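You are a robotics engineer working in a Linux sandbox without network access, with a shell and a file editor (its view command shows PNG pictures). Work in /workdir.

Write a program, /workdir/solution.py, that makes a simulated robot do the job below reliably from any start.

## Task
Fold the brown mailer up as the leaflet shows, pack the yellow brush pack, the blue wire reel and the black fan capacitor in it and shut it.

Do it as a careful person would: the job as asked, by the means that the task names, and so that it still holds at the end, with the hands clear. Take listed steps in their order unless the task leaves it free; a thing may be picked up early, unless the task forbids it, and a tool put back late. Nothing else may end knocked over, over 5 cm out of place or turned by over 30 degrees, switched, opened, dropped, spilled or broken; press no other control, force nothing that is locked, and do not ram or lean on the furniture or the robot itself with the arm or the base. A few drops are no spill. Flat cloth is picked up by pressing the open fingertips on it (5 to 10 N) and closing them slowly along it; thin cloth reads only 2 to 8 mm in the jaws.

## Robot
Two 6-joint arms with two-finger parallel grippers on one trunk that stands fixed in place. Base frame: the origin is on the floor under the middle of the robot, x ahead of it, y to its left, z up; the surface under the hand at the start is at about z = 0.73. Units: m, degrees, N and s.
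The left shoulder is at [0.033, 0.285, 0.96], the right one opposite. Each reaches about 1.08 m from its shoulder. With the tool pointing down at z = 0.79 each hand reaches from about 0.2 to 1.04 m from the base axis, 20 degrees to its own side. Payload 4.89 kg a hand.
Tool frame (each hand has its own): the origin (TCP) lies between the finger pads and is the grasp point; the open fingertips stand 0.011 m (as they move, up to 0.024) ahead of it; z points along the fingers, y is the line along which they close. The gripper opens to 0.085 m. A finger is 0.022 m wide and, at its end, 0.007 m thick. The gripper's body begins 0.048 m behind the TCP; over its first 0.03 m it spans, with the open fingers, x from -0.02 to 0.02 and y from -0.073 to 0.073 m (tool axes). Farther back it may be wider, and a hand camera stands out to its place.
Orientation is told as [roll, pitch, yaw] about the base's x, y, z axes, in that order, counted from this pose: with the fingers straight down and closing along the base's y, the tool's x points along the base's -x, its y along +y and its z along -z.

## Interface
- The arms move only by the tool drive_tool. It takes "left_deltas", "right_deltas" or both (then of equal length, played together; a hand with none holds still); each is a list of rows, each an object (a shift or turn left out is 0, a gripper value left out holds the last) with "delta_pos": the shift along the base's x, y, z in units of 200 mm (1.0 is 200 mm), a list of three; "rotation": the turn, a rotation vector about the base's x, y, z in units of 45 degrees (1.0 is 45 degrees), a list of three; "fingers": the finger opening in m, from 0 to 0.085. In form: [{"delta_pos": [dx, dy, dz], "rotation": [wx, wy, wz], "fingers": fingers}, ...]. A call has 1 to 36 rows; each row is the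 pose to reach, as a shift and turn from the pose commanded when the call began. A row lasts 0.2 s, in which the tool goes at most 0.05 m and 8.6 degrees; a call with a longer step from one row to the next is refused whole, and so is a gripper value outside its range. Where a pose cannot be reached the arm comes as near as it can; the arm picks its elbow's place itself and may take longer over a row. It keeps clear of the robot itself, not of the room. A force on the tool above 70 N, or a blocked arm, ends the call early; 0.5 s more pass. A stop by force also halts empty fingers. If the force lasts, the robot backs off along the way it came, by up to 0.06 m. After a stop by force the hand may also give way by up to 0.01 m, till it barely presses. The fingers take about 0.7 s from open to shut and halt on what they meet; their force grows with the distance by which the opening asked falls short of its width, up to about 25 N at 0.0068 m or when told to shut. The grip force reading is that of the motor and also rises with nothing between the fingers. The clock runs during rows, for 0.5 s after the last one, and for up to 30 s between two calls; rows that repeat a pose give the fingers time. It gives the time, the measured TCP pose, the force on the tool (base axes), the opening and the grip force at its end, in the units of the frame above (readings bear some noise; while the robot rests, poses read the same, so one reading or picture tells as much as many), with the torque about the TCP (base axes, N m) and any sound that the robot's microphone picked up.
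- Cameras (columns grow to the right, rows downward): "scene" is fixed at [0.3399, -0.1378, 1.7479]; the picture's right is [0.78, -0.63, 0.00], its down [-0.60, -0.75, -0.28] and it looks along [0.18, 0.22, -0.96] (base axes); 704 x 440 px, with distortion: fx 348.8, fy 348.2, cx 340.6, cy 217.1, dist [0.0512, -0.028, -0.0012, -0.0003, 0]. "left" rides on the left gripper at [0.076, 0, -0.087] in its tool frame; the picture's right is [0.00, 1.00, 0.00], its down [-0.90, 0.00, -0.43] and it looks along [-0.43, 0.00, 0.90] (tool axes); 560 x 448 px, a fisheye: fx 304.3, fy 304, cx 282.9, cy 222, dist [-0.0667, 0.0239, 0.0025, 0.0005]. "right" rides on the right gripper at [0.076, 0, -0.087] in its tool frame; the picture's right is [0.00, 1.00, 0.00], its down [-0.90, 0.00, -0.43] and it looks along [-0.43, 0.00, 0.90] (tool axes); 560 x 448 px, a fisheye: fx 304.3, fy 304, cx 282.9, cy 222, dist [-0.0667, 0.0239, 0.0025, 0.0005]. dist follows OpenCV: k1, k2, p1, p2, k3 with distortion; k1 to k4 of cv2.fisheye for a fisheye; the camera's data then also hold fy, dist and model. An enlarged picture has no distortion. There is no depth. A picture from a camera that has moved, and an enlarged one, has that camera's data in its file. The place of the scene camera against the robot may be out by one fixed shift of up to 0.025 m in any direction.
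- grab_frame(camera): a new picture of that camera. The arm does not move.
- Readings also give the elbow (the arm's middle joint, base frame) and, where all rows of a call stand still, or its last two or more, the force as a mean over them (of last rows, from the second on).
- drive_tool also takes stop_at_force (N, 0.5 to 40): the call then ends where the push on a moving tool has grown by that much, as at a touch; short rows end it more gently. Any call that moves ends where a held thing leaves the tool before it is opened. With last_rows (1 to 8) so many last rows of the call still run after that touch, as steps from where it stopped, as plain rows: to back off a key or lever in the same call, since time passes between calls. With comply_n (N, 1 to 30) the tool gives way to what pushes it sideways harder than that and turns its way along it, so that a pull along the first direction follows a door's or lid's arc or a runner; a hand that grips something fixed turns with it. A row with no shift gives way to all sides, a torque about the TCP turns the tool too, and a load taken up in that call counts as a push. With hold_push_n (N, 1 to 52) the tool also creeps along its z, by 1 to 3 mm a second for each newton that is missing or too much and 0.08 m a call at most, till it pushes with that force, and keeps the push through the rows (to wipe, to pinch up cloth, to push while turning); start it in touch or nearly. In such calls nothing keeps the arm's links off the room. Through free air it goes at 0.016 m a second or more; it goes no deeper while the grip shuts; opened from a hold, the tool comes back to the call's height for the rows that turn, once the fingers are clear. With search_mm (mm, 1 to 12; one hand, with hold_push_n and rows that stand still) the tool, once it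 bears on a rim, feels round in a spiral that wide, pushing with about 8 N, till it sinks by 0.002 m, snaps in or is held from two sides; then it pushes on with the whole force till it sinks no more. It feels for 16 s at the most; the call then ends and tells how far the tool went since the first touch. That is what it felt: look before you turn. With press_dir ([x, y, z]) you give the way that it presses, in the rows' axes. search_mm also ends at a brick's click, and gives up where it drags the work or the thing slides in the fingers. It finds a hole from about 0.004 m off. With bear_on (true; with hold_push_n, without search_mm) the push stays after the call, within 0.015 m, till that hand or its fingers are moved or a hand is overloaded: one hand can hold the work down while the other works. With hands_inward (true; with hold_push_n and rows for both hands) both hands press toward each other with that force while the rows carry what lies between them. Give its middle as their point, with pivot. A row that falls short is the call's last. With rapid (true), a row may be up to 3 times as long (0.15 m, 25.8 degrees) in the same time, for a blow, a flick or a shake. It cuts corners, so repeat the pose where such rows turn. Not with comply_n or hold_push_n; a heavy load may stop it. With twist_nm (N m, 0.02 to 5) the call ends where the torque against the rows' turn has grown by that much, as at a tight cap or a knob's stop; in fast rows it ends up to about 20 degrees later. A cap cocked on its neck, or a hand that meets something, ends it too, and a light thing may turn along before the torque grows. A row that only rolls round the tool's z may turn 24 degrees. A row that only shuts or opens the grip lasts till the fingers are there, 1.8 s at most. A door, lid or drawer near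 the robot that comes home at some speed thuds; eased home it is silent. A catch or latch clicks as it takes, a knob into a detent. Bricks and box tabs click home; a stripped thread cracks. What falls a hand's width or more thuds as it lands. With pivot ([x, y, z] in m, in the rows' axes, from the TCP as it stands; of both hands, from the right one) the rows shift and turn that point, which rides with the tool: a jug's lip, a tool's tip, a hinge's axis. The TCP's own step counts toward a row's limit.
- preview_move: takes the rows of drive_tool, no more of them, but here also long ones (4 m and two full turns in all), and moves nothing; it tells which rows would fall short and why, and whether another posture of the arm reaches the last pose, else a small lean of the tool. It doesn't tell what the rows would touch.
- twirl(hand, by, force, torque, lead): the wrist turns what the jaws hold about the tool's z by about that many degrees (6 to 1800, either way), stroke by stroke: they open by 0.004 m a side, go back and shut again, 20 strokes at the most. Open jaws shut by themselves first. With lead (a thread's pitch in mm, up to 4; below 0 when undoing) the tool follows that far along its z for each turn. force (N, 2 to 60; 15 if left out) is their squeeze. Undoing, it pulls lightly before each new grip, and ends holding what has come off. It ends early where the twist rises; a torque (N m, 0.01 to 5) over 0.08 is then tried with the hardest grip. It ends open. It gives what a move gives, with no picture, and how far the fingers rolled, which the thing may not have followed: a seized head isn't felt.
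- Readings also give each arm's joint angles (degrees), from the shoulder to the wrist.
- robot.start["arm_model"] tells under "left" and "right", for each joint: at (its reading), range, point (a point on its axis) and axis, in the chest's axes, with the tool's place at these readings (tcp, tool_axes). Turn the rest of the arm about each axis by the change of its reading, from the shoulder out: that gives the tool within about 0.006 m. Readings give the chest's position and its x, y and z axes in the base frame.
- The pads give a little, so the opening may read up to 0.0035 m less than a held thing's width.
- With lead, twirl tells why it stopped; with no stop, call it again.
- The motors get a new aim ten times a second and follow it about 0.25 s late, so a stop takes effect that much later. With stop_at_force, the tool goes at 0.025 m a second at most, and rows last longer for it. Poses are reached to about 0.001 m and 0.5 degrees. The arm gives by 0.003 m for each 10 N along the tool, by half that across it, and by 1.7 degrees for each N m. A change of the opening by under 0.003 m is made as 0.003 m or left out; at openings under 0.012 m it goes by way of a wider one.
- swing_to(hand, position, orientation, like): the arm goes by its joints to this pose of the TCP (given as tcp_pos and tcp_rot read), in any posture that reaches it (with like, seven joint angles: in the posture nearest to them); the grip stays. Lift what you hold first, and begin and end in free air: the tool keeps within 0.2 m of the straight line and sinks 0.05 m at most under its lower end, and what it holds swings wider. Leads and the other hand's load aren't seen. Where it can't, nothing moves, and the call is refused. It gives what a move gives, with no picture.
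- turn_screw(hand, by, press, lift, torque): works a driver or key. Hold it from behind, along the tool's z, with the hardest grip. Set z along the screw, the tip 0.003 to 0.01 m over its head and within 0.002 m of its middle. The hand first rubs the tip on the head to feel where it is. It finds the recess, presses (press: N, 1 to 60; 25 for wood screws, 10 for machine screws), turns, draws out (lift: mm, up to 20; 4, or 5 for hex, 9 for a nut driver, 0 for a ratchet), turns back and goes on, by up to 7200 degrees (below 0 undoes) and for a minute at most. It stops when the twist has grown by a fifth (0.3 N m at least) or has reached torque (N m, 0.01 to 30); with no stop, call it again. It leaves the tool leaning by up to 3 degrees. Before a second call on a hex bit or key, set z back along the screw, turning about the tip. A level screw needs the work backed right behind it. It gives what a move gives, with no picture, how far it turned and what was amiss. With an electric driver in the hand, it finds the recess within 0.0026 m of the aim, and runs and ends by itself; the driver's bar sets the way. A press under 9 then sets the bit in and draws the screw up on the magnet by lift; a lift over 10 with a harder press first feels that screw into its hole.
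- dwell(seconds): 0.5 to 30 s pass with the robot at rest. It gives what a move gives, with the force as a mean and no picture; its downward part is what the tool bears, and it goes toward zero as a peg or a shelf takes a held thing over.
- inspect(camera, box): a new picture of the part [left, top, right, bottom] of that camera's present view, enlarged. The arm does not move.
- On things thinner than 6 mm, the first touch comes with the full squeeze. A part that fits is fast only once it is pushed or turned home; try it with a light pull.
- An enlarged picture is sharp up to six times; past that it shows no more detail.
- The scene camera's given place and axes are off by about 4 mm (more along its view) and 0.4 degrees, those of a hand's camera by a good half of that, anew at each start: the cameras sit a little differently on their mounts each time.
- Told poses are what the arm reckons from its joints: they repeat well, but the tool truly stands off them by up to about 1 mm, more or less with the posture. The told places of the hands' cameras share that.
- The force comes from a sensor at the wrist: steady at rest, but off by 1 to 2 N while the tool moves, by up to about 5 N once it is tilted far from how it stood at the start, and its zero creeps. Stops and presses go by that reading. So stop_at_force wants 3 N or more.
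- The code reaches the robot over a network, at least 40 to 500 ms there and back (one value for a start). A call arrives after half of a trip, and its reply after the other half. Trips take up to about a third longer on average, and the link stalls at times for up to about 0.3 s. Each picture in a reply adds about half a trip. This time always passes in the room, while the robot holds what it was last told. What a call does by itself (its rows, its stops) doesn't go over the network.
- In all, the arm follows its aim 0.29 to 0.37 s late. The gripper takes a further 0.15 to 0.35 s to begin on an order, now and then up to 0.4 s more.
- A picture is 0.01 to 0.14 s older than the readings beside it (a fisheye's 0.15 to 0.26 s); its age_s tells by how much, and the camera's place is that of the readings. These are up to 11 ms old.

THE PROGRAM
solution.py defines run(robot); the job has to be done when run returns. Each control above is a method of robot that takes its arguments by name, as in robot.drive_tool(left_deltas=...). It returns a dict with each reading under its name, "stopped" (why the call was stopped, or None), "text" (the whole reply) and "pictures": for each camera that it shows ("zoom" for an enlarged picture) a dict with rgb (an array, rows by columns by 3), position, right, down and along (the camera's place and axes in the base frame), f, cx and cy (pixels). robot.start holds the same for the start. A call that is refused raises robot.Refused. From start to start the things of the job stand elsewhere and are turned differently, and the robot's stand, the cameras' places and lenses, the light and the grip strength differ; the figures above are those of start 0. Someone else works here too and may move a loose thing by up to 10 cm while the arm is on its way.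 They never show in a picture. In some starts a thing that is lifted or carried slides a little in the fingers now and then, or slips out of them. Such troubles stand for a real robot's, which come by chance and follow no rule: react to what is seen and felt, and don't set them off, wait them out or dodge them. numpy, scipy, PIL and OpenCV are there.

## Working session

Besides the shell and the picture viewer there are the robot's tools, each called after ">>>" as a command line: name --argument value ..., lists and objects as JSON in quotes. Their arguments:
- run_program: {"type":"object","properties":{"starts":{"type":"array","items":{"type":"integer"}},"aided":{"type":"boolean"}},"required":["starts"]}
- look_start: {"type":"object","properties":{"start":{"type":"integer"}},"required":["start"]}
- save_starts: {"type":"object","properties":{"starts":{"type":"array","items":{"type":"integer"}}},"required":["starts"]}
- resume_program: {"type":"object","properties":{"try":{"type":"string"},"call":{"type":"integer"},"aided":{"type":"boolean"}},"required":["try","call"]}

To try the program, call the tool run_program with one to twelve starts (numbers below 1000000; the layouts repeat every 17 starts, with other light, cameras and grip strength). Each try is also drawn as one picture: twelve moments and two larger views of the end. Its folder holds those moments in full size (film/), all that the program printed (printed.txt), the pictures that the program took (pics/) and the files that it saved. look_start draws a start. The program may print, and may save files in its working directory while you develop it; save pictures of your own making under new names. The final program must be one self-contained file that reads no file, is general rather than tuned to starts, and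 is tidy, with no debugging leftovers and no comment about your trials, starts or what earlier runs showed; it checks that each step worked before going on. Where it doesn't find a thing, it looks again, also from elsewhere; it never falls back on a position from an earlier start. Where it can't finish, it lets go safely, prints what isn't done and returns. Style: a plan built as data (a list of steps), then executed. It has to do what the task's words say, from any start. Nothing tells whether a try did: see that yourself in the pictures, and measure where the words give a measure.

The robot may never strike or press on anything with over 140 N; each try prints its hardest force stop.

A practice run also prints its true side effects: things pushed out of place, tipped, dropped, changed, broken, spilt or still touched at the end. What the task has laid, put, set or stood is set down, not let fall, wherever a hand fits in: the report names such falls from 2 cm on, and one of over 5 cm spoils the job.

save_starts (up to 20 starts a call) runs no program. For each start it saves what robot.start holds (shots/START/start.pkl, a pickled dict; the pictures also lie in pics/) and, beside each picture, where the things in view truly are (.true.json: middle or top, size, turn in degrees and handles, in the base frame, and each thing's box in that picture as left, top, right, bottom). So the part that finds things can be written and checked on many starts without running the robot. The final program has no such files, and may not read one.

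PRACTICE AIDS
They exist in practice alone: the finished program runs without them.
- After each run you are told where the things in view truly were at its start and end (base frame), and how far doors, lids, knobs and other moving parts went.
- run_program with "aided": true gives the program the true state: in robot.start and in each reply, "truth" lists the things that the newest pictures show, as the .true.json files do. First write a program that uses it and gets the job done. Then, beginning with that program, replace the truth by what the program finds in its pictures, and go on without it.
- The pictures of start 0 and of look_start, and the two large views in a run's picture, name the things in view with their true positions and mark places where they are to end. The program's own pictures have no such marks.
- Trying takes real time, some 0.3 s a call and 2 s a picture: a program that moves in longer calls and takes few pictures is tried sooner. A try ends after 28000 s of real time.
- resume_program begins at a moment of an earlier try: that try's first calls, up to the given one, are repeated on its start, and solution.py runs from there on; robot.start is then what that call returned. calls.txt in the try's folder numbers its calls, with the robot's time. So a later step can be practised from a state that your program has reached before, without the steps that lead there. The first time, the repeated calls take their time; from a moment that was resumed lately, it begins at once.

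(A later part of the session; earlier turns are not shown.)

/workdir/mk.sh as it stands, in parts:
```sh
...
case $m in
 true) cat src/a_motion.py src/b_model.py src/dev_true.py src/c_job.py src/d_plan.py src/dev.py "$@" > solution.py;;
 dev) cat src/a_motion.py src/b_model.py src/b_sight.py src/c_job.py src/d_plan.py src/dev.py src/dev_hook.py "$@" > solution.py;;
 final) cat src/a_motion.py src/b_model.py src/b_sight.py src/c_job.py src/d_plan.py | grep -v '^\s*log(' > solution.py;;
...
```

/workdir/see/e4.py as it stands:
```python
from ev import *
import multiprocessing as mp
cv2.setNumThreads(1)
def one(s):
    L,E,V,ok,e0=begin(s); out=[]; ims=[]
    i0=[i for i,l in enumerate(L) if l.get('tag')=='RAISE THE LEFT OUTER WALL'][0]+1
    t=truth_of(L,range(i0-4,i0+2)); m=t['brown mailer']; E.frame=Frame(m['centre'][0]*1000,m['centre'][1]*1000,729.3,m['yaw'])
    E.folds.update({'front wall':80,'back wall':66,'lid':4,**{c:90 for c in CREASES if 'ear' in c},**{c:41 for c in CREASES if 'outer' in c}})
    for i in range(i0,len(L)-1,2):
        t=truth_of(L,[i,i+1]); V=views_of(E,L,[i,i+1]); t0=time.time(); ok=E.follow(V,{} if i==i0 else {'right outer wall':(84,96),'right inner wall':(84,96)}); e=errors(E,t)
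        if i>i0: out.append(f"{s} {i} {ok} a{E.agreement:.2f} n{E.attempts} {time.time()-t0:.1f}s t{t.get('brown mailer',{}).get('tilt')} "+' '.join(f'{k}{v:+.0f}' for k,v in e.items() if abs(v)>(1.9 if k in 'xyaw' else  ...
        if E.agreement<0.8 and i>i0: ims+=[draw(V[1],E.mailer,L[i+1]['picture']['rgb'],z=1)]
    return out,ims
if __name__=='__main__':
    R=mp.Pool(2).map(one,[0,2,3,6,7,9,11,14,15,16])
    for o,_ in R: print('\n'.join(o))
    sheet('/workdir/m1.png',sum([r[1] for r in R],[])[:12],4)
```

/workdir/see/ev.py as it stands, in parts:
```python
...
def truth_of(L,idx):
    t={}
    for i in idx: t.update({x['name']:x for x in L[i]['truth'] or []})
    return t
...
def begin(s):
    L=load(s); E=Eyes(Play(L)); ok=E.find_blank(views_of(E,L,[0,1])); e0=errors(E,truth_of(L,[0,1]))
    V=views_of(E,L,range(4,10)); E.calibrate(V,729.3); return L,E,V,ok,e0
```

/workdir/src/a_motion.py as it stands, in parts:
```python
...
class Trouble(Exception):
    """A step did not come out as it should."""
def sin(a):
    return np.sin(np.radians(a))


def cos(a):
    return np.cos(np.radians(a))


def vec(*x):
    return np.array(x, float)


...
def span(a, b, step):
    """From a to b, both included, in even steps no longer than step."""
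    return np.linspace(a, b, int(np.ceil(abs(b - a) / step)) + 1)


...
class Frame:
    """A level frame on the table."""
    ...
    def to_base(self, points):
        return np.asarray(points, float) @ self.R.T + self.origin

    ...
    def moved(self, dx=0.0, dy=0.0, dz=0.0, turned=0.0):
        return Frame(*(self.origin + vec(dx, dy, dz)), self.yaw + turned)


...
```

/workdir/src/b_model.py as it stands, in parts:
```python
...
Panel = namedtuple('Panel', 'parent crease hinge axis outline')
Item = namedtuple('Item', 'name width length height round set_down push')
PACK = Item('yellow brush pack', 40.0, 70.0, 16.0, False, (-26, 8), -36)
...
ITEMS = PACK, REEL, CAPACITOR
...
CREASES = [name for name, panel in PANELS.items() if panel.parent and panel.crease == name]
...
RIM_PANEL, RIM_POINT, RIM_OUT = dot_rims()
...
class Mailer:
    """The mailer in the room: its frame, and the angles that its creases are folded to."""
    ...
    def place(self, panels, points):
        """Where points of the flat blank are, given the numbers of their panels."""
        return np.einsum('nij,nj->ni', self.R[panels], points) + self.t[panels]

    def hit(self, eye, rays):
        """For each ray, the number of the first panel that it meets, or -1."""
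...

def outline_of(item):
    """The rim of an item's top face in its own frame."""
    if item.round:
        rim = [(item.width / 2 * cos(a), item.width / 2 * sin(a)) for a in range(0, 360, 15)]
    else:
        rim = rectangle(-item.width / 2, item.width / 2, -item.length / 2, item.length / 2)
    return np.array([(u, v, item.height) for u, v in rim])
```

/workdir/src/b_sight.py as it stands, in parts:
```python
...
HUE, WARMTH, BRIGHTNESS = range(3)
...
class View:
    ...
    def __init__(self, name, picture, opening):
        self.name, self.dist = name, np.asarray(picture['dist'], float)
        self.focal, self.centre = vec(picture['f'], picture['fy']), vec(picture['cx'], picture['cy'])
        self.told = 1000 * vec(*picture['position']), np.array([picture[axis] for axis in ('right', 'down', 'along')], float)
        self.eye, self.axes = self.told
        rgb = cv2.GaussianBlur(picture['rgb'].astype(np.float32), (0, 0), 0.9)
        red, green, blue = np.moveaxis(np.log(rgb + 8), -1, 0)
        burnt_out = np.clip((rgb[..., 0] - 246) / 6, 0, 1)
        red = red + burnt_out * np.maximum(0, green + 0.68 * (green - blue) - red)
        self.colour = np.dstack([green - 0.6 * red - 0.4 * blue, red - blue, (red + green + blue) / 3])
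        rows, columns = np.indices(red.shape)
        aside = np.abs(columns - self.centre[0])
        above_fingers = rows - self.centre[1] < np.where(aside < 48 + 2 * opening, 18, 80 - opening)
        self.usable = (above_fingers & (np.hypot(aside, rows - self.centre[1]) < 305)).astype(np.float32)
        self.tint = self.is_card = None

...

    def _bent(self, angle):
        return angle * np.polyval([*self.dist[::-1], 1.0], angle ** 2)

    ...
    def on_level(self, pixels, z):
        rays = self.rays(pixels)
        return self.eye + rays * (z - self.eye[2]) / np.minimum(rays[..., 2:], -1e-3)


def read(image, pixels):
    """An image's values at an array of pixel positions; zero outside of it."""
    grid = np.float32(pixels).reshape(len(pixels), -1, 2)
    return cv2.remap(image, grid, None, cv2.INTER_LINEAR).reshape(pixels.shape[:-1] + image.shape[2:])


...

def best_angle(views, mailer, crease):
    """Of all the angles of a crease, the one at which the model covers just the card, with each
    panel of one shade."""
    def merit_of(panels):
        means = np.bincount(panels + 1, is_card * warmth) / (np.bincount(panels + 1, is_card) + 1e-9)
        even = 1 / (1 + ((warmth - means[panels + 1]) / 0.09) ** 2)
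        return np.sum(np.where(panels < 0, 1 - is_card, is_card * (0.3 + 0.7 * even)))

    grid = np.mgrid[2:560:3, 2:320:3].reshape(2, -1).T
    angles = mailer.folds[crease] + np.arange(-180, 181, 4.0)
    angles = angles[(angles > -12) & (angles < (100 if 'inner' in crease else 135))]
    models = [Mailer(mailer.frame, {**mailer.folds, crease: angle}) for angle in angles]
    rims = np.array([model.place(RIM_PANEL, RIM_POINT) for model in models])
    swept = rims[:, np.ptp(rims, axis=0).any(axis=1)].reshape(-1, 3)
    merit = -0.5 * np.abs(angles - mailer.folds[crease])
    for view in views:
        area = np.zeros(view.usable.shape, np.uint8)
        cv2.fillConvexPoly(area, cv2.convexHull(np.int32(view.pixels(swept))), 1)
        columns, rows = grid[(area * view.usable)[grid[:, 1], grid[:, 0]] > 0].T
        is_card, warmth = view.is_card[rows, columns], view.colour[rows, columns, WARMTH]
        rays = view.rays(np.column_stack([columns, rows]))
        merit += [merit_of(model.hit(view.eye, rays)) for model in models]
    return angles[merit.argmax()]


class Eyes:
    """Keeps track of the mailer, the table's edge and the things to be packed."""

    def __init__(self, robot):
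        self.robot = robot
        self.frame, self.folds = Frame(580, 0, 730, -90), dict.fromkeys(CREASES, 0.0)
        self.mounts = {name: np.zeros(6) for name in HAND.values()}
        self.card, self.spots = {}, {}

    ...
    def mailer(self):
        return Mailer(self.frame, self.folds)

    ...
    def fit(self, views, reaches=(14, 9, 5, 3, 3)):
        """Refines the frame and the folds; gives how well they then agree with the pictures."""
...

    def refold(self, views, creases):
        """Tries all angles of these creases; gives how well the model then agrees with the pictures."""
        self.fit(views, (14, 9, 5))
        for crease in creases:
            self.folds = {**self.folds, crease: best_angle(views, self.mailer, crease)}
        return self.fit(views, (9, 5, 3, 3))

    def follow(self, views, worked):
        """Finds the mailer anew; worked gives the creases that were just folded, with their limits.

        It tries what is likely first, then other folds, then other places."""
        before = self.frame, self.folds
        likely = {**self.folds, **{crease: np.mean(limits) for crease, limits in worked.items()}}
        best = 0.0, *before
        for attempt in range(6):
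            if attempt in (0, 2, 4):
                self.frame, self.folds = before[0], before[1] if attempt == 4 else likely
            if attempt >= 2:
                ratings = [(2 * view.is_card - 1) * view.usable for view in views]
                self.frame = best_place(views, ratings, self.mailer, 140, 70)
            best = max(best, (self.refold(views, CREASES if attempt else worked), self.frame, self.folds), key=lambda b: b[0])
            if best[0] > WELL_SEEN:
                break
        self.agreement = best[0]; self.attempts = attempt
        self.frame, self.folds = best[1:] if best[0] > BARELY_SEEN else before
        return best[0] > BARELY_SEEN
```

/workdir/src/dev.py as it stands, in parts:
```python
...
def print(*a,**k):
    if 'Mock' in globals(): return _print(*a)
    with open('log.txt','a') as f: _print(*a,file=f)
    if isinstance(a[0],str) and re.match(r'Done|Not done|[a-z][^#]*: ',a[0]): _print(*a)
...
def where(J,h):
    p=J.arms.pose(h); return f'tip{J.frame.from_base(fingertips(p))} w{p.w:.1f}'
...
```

View /workdir/m1.png

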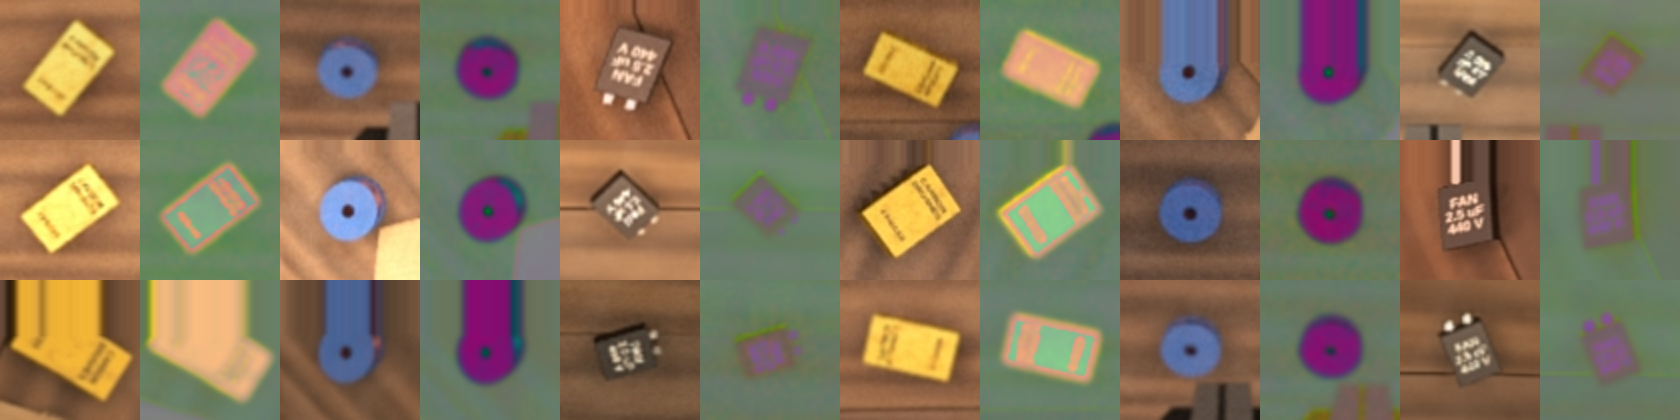

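```bash
cd /workdir && python3 - <<'EOF'
p='src/b_model.py'; s=open(p).read()
a=s.index("Item = namedtuple"); b=s.index("ITEMS =")
s=s[:a]+'''Item = namedtuple('Item', 'name colour width length height round set_down push')
PACK = Item('yellow brush pack', 'yellow', 40.0, 70.0, 16.0, False, (-26, 8), -36)
REEL = Item('blue wire reel', 'blue', 52.0, 52.0, 17.0, True, (27, -17), 29)
CAPACITOR = Item('black fan capacitor', 'black', 38.0, 46.0, 17.0, False, (3, 21), 0)
'''+s[b:]
a=s.index("def outline_of")
s=s[:a]+'''def outline_of(item, margin=0.0):
    """Points round an item's top face in its own frame, a margin outside of its rim."""
    ways = np.array([(cos(a), sin(a)) for a in range(0, 360, 10)])
    if not item.round:
        ways /= np.abs(ways).max(axis=1, keepdims=True)
    return np.column_stack([ways * (vec(item.width, item.length) / 2 + margin), np.full(len(ways), item.height)])
'''
open(p,'w').write(s)

p='src/b_sight.py'; s=open(p).read()
s=s.replace("""        burnt_out = np.clip((rgb[..., 0] - 246) / 6, 0, 1)
        red = red + burnt_out * np.maximum(0, green + 0.68 * (green - blue) - red)
""","""        self.burnt_out = np.clip((rgb[..., 0] - 246) / 6, 0, 1) * np.maximum(0, green + 0.68 * (green - blue) - red)
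        red = red + self.burnt_out
""")
s=s.replace("    def _bent(",'''    def rate(self, colour):
        """Rates each pixel from 0 to 1 as having the colour of an item's top, or as brown."""
        hue, warmth, brightness = np.moveaxis(self.tint, -1, 0)
        margins = {'yellow': [(hue + 0.6 * self.burnt_out - 0.1) / 0.12, (warmth + 0.05) / 0.2],
                   'blue': [(-0.8 - warmth) / 0.5],
                   'black': [(-0.22 - warmth) / 0.2, (warmth + 0.8) / 0.2, (0.35 - brightness) / 0.2],
                   'brown': [(warmth + 0.22) / 0.3]}[colour]
        return np.float32(np.clip(0.5 + np.min(margins, axis=0), 0, 1))

    def _bent(''')
a=s.index("def best_angle"); b=s.index("class Eyes")
s=s[:a]+'''def best_folds(views, mailer, creases):
    """Of all the angles of these creases, those at which the model covers just the card, with
    each panel of one shade."""
    def merit_of(panels):
        means = np.bincount(panels + 1, is_card * warmth) / (np.bincount(panels + 1, is_card) + 1e-9)
        even = 1 / (1 + ((warmth - means[panels + 1]) / 0.09) ** 2)
        return np.sum(np.where(panels < 0, 1 - is_card, is_card * (0.3 + 0.7 * even)))

    now, step = vec(*(mailer.folds[crease] for crease in creases)), 4 * len(creases)
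    choices = [[angle for angle in np.arange(a % step - 8, 100 if 'inner' in crease else 135, step)] for a, crease in zip(now, creases)]
    choices = np.array(list(itertools.product(*choices)))
    models = [Mailer(mailer.frame, {**mailer.folds, **dict(zip(creases, angles))}) for angles in choices]
    rims = np.array([model.place(RIM_PANEL[::3], RIM_POINT[::3]) for model in models])
    swept = rims[:, np.ptp(rims, axis=0).any(axis=1)].reshape(-1, 3)
    merit = -0.5 * np.abs(choices - now).sum(axis=1)
    for view in views:
        area = np.zeros(view.usable.shape, np.uint8)
        cv2.fillConvexPoly(area, cv2.convexHull(np.int32(view.pixels(swept))), 1)
        rows, columns = 3 * np.array(np.nonzero((area * view.usable)[::3, ::3]))
        is_card, warmth = view.is_card[rows, columns], view.colour[rows, columns, WARMTH]
        rays = view.rays(np.column_stack([columns, rows]))
        merit += [merit_of(model.hit(view.eye, rays)) for model in models]
    return {**mailer.folds, **dict(zip(creases, choices[merit.argmax()]))}


def match_item(view, item, z):
    """The places where a picture shows something like the item: how alike, and its frame."""
    def match(frames):
        pixels = view.pixels(np.array([frame.to_base(bands) for frame in frames]))
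        inner, rim, near, far = np.moveaxis(read(rating, pixels).mean(axis=2), 1, 0)
        alike = (inner + 2 * rim - 2 * near - far) / 3
        return alike.max(), frames[alike.argmax()]

    rating = view.rate(item.colour) * view.usable
    bands = np.array([outline_of(item, margin) for margin in (-8, -2.5, 2.5, 7)])
    if item.colour == 'yellow':
        bands[..., 2] /= 2
    blobs = cv2.morphologyEx(np.uint8(rating > 0.5), cv2.MORPH_OPEN, np.ones((3, 3), np.uint8))
    _, _, stats, centres = cv2.connectedComponentsWithStats(cv2.dilate(blobs, np.ones((3, 3), np.uint8)))
    for area, centre in zip(stats[1:, cv2.CC_STAT_AREA], centres[1:]):
        frame = Frame(*view.on_level(centre, z + bands[0, 0, 2])[:2], z, 0)
        if not 0.35 < area / (cv2.contourArea(np.float32(view.pixels(frame.to_base(bands[2])))) + 1) < 2.5:
            continue
        for shift, turns in (4, range(0, 180, 10)), (2, (-6, -3, 0, 3, 6)), (0.8, (-1.5, 0, 1.5)):
            steps = shift * np.arange(-2, 3)
            alike, frame = match([frame.moved(dx, dy, 0, turned) for dx in steps for dy in steps
                                  for turned in ([0] if item.round else turns)])
        yield alike, frame


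'''+s[b:]
a=s.index("    def refold("); b=s.index("    def follow(")
s=s[:a]+'''    def refold(self, views, groups):
        """Tries all angles of each group of creases; gives how well the model then agrees."""
        self.fit(views, (14, 9, 5))
        for creases in groups:
            self.folds = best_folds(views, self.mailer, creases)
        return self.fit(views, (9, 5, 3, 3))

'''+s[b:]
s=s.replace("""            best = max(best, (self.refold(views, CREASES if attempt else worked), self.frame, self.folds), key=lambda b: b[0])
""","""            groups = [list(worked)] * bool(worked) + [[crease] for crease in CREASES if attempt]
            best = max(best, (self.refold(views, groups), self.frame, self.folds), key=lambda found: found[0])
""")
s+='''
    def find_edge(self, views):
        """Finds the table's near edge, as a straight border between brown and the floor."""
        ys, xs, slopes = np.arange(-400, 401, 16.0), np.arange(self.frame.origin[0] - 400, self.frame.origin[0]), span(-0.1, 0.1, 0.005)
        points = np.stack(np.broadcast_arrays(xs, ys[:, None], self.frame.origin[2]), axis=-1)
        rise = 0
        for view in views:
            pixels = view.pixels(points)
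            brown, usable = read(view.rate('brown'), pixels), read(view.usable, pixels)
            rise += cv2.filter2D(brown, -1, np.float32([[-1] * 5 + [0] + [1] * 5]) / 5) * cv2.erode(usable, np.ones((1, 13)))
        support = np.array([sum(np.roll(row, -round(slope * y)) for y, row in zip(ys, rise)) for slope in slopes])
        k, n = np.unravel_index(support.argmax(), support.shape)
        if support.max() < 15:
            raise Trouble("the table's edge is not to be seen")
        self.edge_x, self.edge_slope = xs[n], slopes[k]
        self.edge_yaw = -90 - np.degrees(slopes[k])
        self.support = support.max()

    def edge(self, y):
        return self.edge_x + self.edge_slope * y

    def find_item(self, item, views):
        """Finds an item on the table or in the box; gives whether it did."""
        found = [(alike, frame) for view in views for alike, frame in match_item(view, item, self.frame.origin[2])
                 if alike > 0.5 and self.edge(frame.origin[1]) < frame.origin[0] and np.hypot(*frame.origin[:2]) < 1050]
        self.found = found
        if found:
            self.spots[item] = max(found, key=lambda match: match[0])[1]
        return bool(found)
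'''
open(p,'w').write(s)
EOF
cd see; cat > e6.py <<'EOF'
from ev import *
XE=[392,556,344,400,352,496,436,464,412,496,460,552,388,512,512,348,508]
for s in range(17):
    L,E,V,ok,e0=begin(s); t=truth_of(L,range(0,10)); t0=time.time(); E.find_edge(V); print(s,'edge %.0f %.3f (%.0f)'%(E.edge_x-XE[s],E.edge_slope,E.support),end=' | ')
    for it in ITEMS:
        E.find_item(it,V); c=1000*np.array(t[it.name]['centre']); f=E.spots.get(it)
        good=[a for a,fr in E.found if np.linalg.norm((fr.origin-c)[:2])<12]; bad=[round(a,2) for a,fr in E.found if np.linalg.norm((fr.origin-c)[:2])>=12]
        print(it.colour,f and (f.origin-c)[:2],f and not it.round and round((f.yaw-t[it.name]['yaw']+90)%180-90),len(good),'%.2f'%max(good+[0]),bad or '',end=' | ')
    print('%.1fs'%(time.time()-t0))
EOF
python3 e6.py; OMP_NUM_THREADS=1 python3 e4.py | grep -v "n0"
```

```text
0 edge 8 0.000 (103) | yellow [-1.6 -0.8] 0 3 0.74  | blue [-1.5  1.6] False 2 0.66  | black [4.  2.3] 0 4 0.86  | 0.4s
1 edge -6 0.000 (110) | yellow [-0.2 -0.1] -2 3 0.71  | blue [-1.5  1.6] False 4 0.80  | black [1.7 0.6] 0 4 0.76  | 0.7s
2 edge 5 0.000 (86) | yellow [ 1.9 -0.6] 0 1 0.69 [np.float32(0.5)] | blue [1.1 5.3] False 5 0.79  | black [-7.3  1.2] -1 4 0.81 [np.float32(0.59)] | 0.5s
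3 edge 1 0.000 (103) | yellow [ 4.  -2.9] 0 2 0.73  | blue [-1.3 -2. ] False 2 0.79  | black [-0.8  2.9] 0 6 0.83  | 0.3s
4 edge -1 0.000 (136) | yellow [ 0.9 -2. ] -4 3 0.72  | blue [-2.8 -0.4] False 4 0.86  | black [3.5 1.3] -2 4 0.72 [np.float32(0.62)] | 0.6s
5 edge 4 0.000 (98) | yellow [ 3.2 -2.4] 0 3 0.69  | blue [-1.6  1.3] False 4 0.88  | black [ 2.6 -9.1] 0 4 0.70 [np.float32(0.66), np.float32(0.63)] | 0.7s
6 edge 13 0.000 (77) | yellow [-1.2 -0.6] 0 3 0.83  | blue [-3.7  1.3] False 4 0.88  | black [-5.1 -4.8] 1 3 0.69  | 0.3s
7 edge -13 0.000 (128) | yellow [1.5 0.4] 0 4 0.83  | blue [-0.3  0.6] False 3 0.85  | black [-0.9 -2.6] -2 4 0.93  | 0.9s
8 edge -12 0.000 (137) | yellow [1.1 0.1] 1 3 0.79  | blue [-2.6  2.2] False 3 0.85  | black [ 2.  -1.9] -1 4 0.92 [np.float32(0.56)] | 0.9s
9 edge 4 0.000 (120) | yellow [ 1.2 -2.8] 0 3 0.77  | blue [-1.   3.4] False 4 0.66  | black [3.1 2.8] 0 4 0.83  | 0.8s
10 edge -10 -0.005 (135) | yellow [0.3 0.8] -1 2 0.72  | blue [-2.5  2.2] False 3 0.90  | black [-3.  -0.1] -2 4 0.78  | 0.4sTraceback (most recent call last):
  File "/workdir/see/e6.py", line 4, in <module>
    L,E,V,ok,e0=begin(s); t=truth_of(L,range(0,10)); t0=time.time(); E.find_edge(V); print(s,'edge %.0f %.3f (%.0f)'%(E.edge_x-XE[s],E.edge_slope,E.support),end=' | ')
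                ~~~~~^^^
  File "/workdir/see/ev.py", line 39, in begin
    V=views_of(E,L,range(4,10)); E.calibrate(V,729.3); return L,E,V,ok,e0
                                 ~~~~~~~~~~~^^^^^^^^^
  File "b_sight", line 286, in calibrate
ev.Trouble: the blank is not to be seen
multiprocessing.pool.RemoteTraceback: 
"""
Traceback (most recent call last):
  File "/workdir/see/e4.py", line 5, in one
    L,E,V,ok,e0=begin(s); out=[]; ims=[]
                ~~~~~^^^
  File "/workdir/see/ev.py", line 39, in begin
    V=views_of(E,L,range(4,10)); E.calibrate(V,729.3); return L,E,V,ok,e0
                                 ~~~~~~~~~~~^^^^^^^^^
  File "b_sight", line 286, in calibrate
ev.Trouble: the blank is not to be seen
"""

The above exception was the direct cause of the following exception:

Traceback (most recent call last):
  File "/workdir/see/e4.py", line 15, in <module>
    R=mp.Pool(2).map(one,[0,2,3,6,7,9,11,14,15,16])
ev.Trouble: the blank is not to be seen
```

```bash
cd /workdir && ls -la . src see rep && cat mk.sh && wc -l src/*.py
```

```text
.:
total 5416
drwxr-xr-x 12 agent agent    4096 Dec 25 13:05 .
drwxr-xr-x 22 root  root     4096 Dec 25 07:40 ..
-rw-r--r--  1 agent agent      29 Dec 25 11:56 .gitignore
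drwxr-xr-x  2 agent agent    4096 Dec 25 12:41 __pycache__
drwxr-xr-x  2 agent agent    4096 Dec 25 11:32 ex
-rw-r--r--  1 agent agent    1250 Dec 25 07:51 geom.py
-rw-r--r--  1 agent agent    5131 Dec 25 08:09 lib.py
-rw-r--r--  1 agent agent  773696 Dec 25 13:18 m1.png
-rw-r--r--  1 agent agent 4636741 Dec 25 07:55 m2.png
-rwxr-xr-x  1 agent agent     496 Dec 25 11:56 mk.sh
drwxr-xr-x  3 agent agent    4096 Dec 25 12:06 old
drwxr-xr-x  2 agent agent    4096 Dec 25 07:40 pics
drwxr-xr-x  2 agent agent    4096 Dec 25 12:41 rep
drwxr-xr-x 51 agent agent    4096 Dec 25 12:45 runs
drwxr-xr-x  2 agent agent    4096 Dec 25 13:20 see
drwxr-xr-x 19 agent agent    4096 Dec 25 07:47 shots
-rw-r--r--  1 agent agent     307 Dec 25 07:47 show_truth.py
-rw-r--r--  1 agent agent   48471 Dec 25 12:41 solution.py
drwxr-xr-x  2 agent agent    4096 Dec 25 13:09 src
drwxr-xr-x  3 agent agent    4096 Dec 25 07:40 start0
-rw-r--r--  1 agent agent     643 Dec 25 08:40 table.py
-rw-r--r--  1 agent agent    1071 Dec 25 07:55 vis.py

rep:
total 92
drwxr-xr-x  2 agent agent  4096 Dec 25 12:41 .
drwxr-xr-x 12 agent agent  4096 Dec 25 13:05 ..
-rw-r--r--  1 agent agent   507 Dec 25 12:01 full.py
-rw-r--r--  1 agent agent   219 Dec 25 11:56 h.py
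-rw-r--r--  1 agent agent  2505 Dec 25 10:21 ik.py
-rw-r--r--  1 agent agent 16658 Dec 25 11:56 mock.py
-rw-r--r--  1 agent agent   708 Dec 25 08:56 t1.py
-rw-r--r--  1 agent agent  1233 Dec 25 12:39 t10.py
-rw-r--r--  1 agent agent   351 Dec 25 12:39 t11.py
-rw-r--r--  1 agent agent   233 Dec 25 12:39 t12.py
-rw-r--r--  1 agent agent  1337 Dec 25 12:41 t13.py
-rw-r--r--  1 agent agent   580 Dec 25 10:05 t2.py
-rw-r--r--  1 agent agent   493 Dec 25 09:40 t3.py
-rw-r--r--  1 agent agent   512 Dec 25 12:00 t4.py
-rw-r--r--  1 agent agent   693 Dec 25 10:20 t5.py
-rw-r--r--  1 agent agent  1055 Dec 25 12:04 t6.py
-rw-r--r--  1 agent agent  1220 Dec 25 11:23 t7.py
-rw-r--r--  1 agent agent  1535 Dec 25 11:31 t8.py
-rw-r--r--  1 agent agent   663 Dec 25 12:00 t9.py

see:
total 40
drwxr-xr-x  2 agent agent 4096 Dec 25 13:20 .
drwxr-xr-x 12 agent agent 4096 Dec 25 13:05 ..
-rw-r--r--  1 agent agent  612 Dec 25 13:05 data.py
-rw-r--r--  1 agent agent  333 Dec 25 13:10 e1.py
-rw-r--r--  1 agent agent 1620 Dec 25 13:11 e2.py
-rw-r--r--  1 agent agent 1165 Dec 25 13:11 e3.py
-rw-r--r--  1 agent agent 1199 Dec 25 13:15 e4.py
-rw-r--r--  1 agent agent  926 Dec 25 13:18 e5.py
-rw-r--r--  1 agent agent  740 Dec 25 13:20 e6.py
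-rw-r--r--  1 agent agent 2205 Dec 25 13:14 ev.py

src:
total 88
drwxr-xr-x  2 agent agent  4096 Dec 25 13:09 .
drwxr-xr-x 12 agent agent  4096 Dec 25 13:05 ..
-rw-r--r--  1 agent agent  9434 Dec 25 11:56 a_motion.py
-rw-r--r--  1 agent agent  6585 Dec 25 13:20 b_model.py
-rw-r--r--  1 agent agent 19146 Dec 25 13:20 b_sight.py
-rw-r--r--  1 agent agent 27591 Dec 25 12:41 c_job.py
-rw-r--r--  1 agent agent  2553 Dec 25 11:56 d_plan.py
-rw-r--r--  1 agent agent  3618 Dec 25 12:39 dev.py
-rw-r--r--  1 agent agent  1949 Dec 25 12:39 dev_true.py
#!/bin/bash
# ./mk.sh true|dev|final [extra files]
cd /workdir; m=$1; shift
case $m in
 true) cat src/a_motion.py src/b_model.py src/dev_true.py src/c_job.py src/d_plan.py src/dev.py "$@" > solution.py;;
 dev) cat src/a_motion.py src/b_model.py src/b_sight.py src/c_job.py src/d_plan.py src/dev.py src/dev_hook.py "$@" > solution.py;;
 final) cat src/a_motion.py src/b_model.py src/b_sight.py src/c_job.py src/d_plan.py | grep -v '^\s*log(' > solution.py;;
esac
python3 -m py_compile solution.py
  240 src/a_motion.py
  125 src/b_model.py
  348 src/b_sight.py
  515 src/c_job.py
   58 src/d_plan.py
   47 src/dev.py
   30 src/dev_true.py
 1363 total
```

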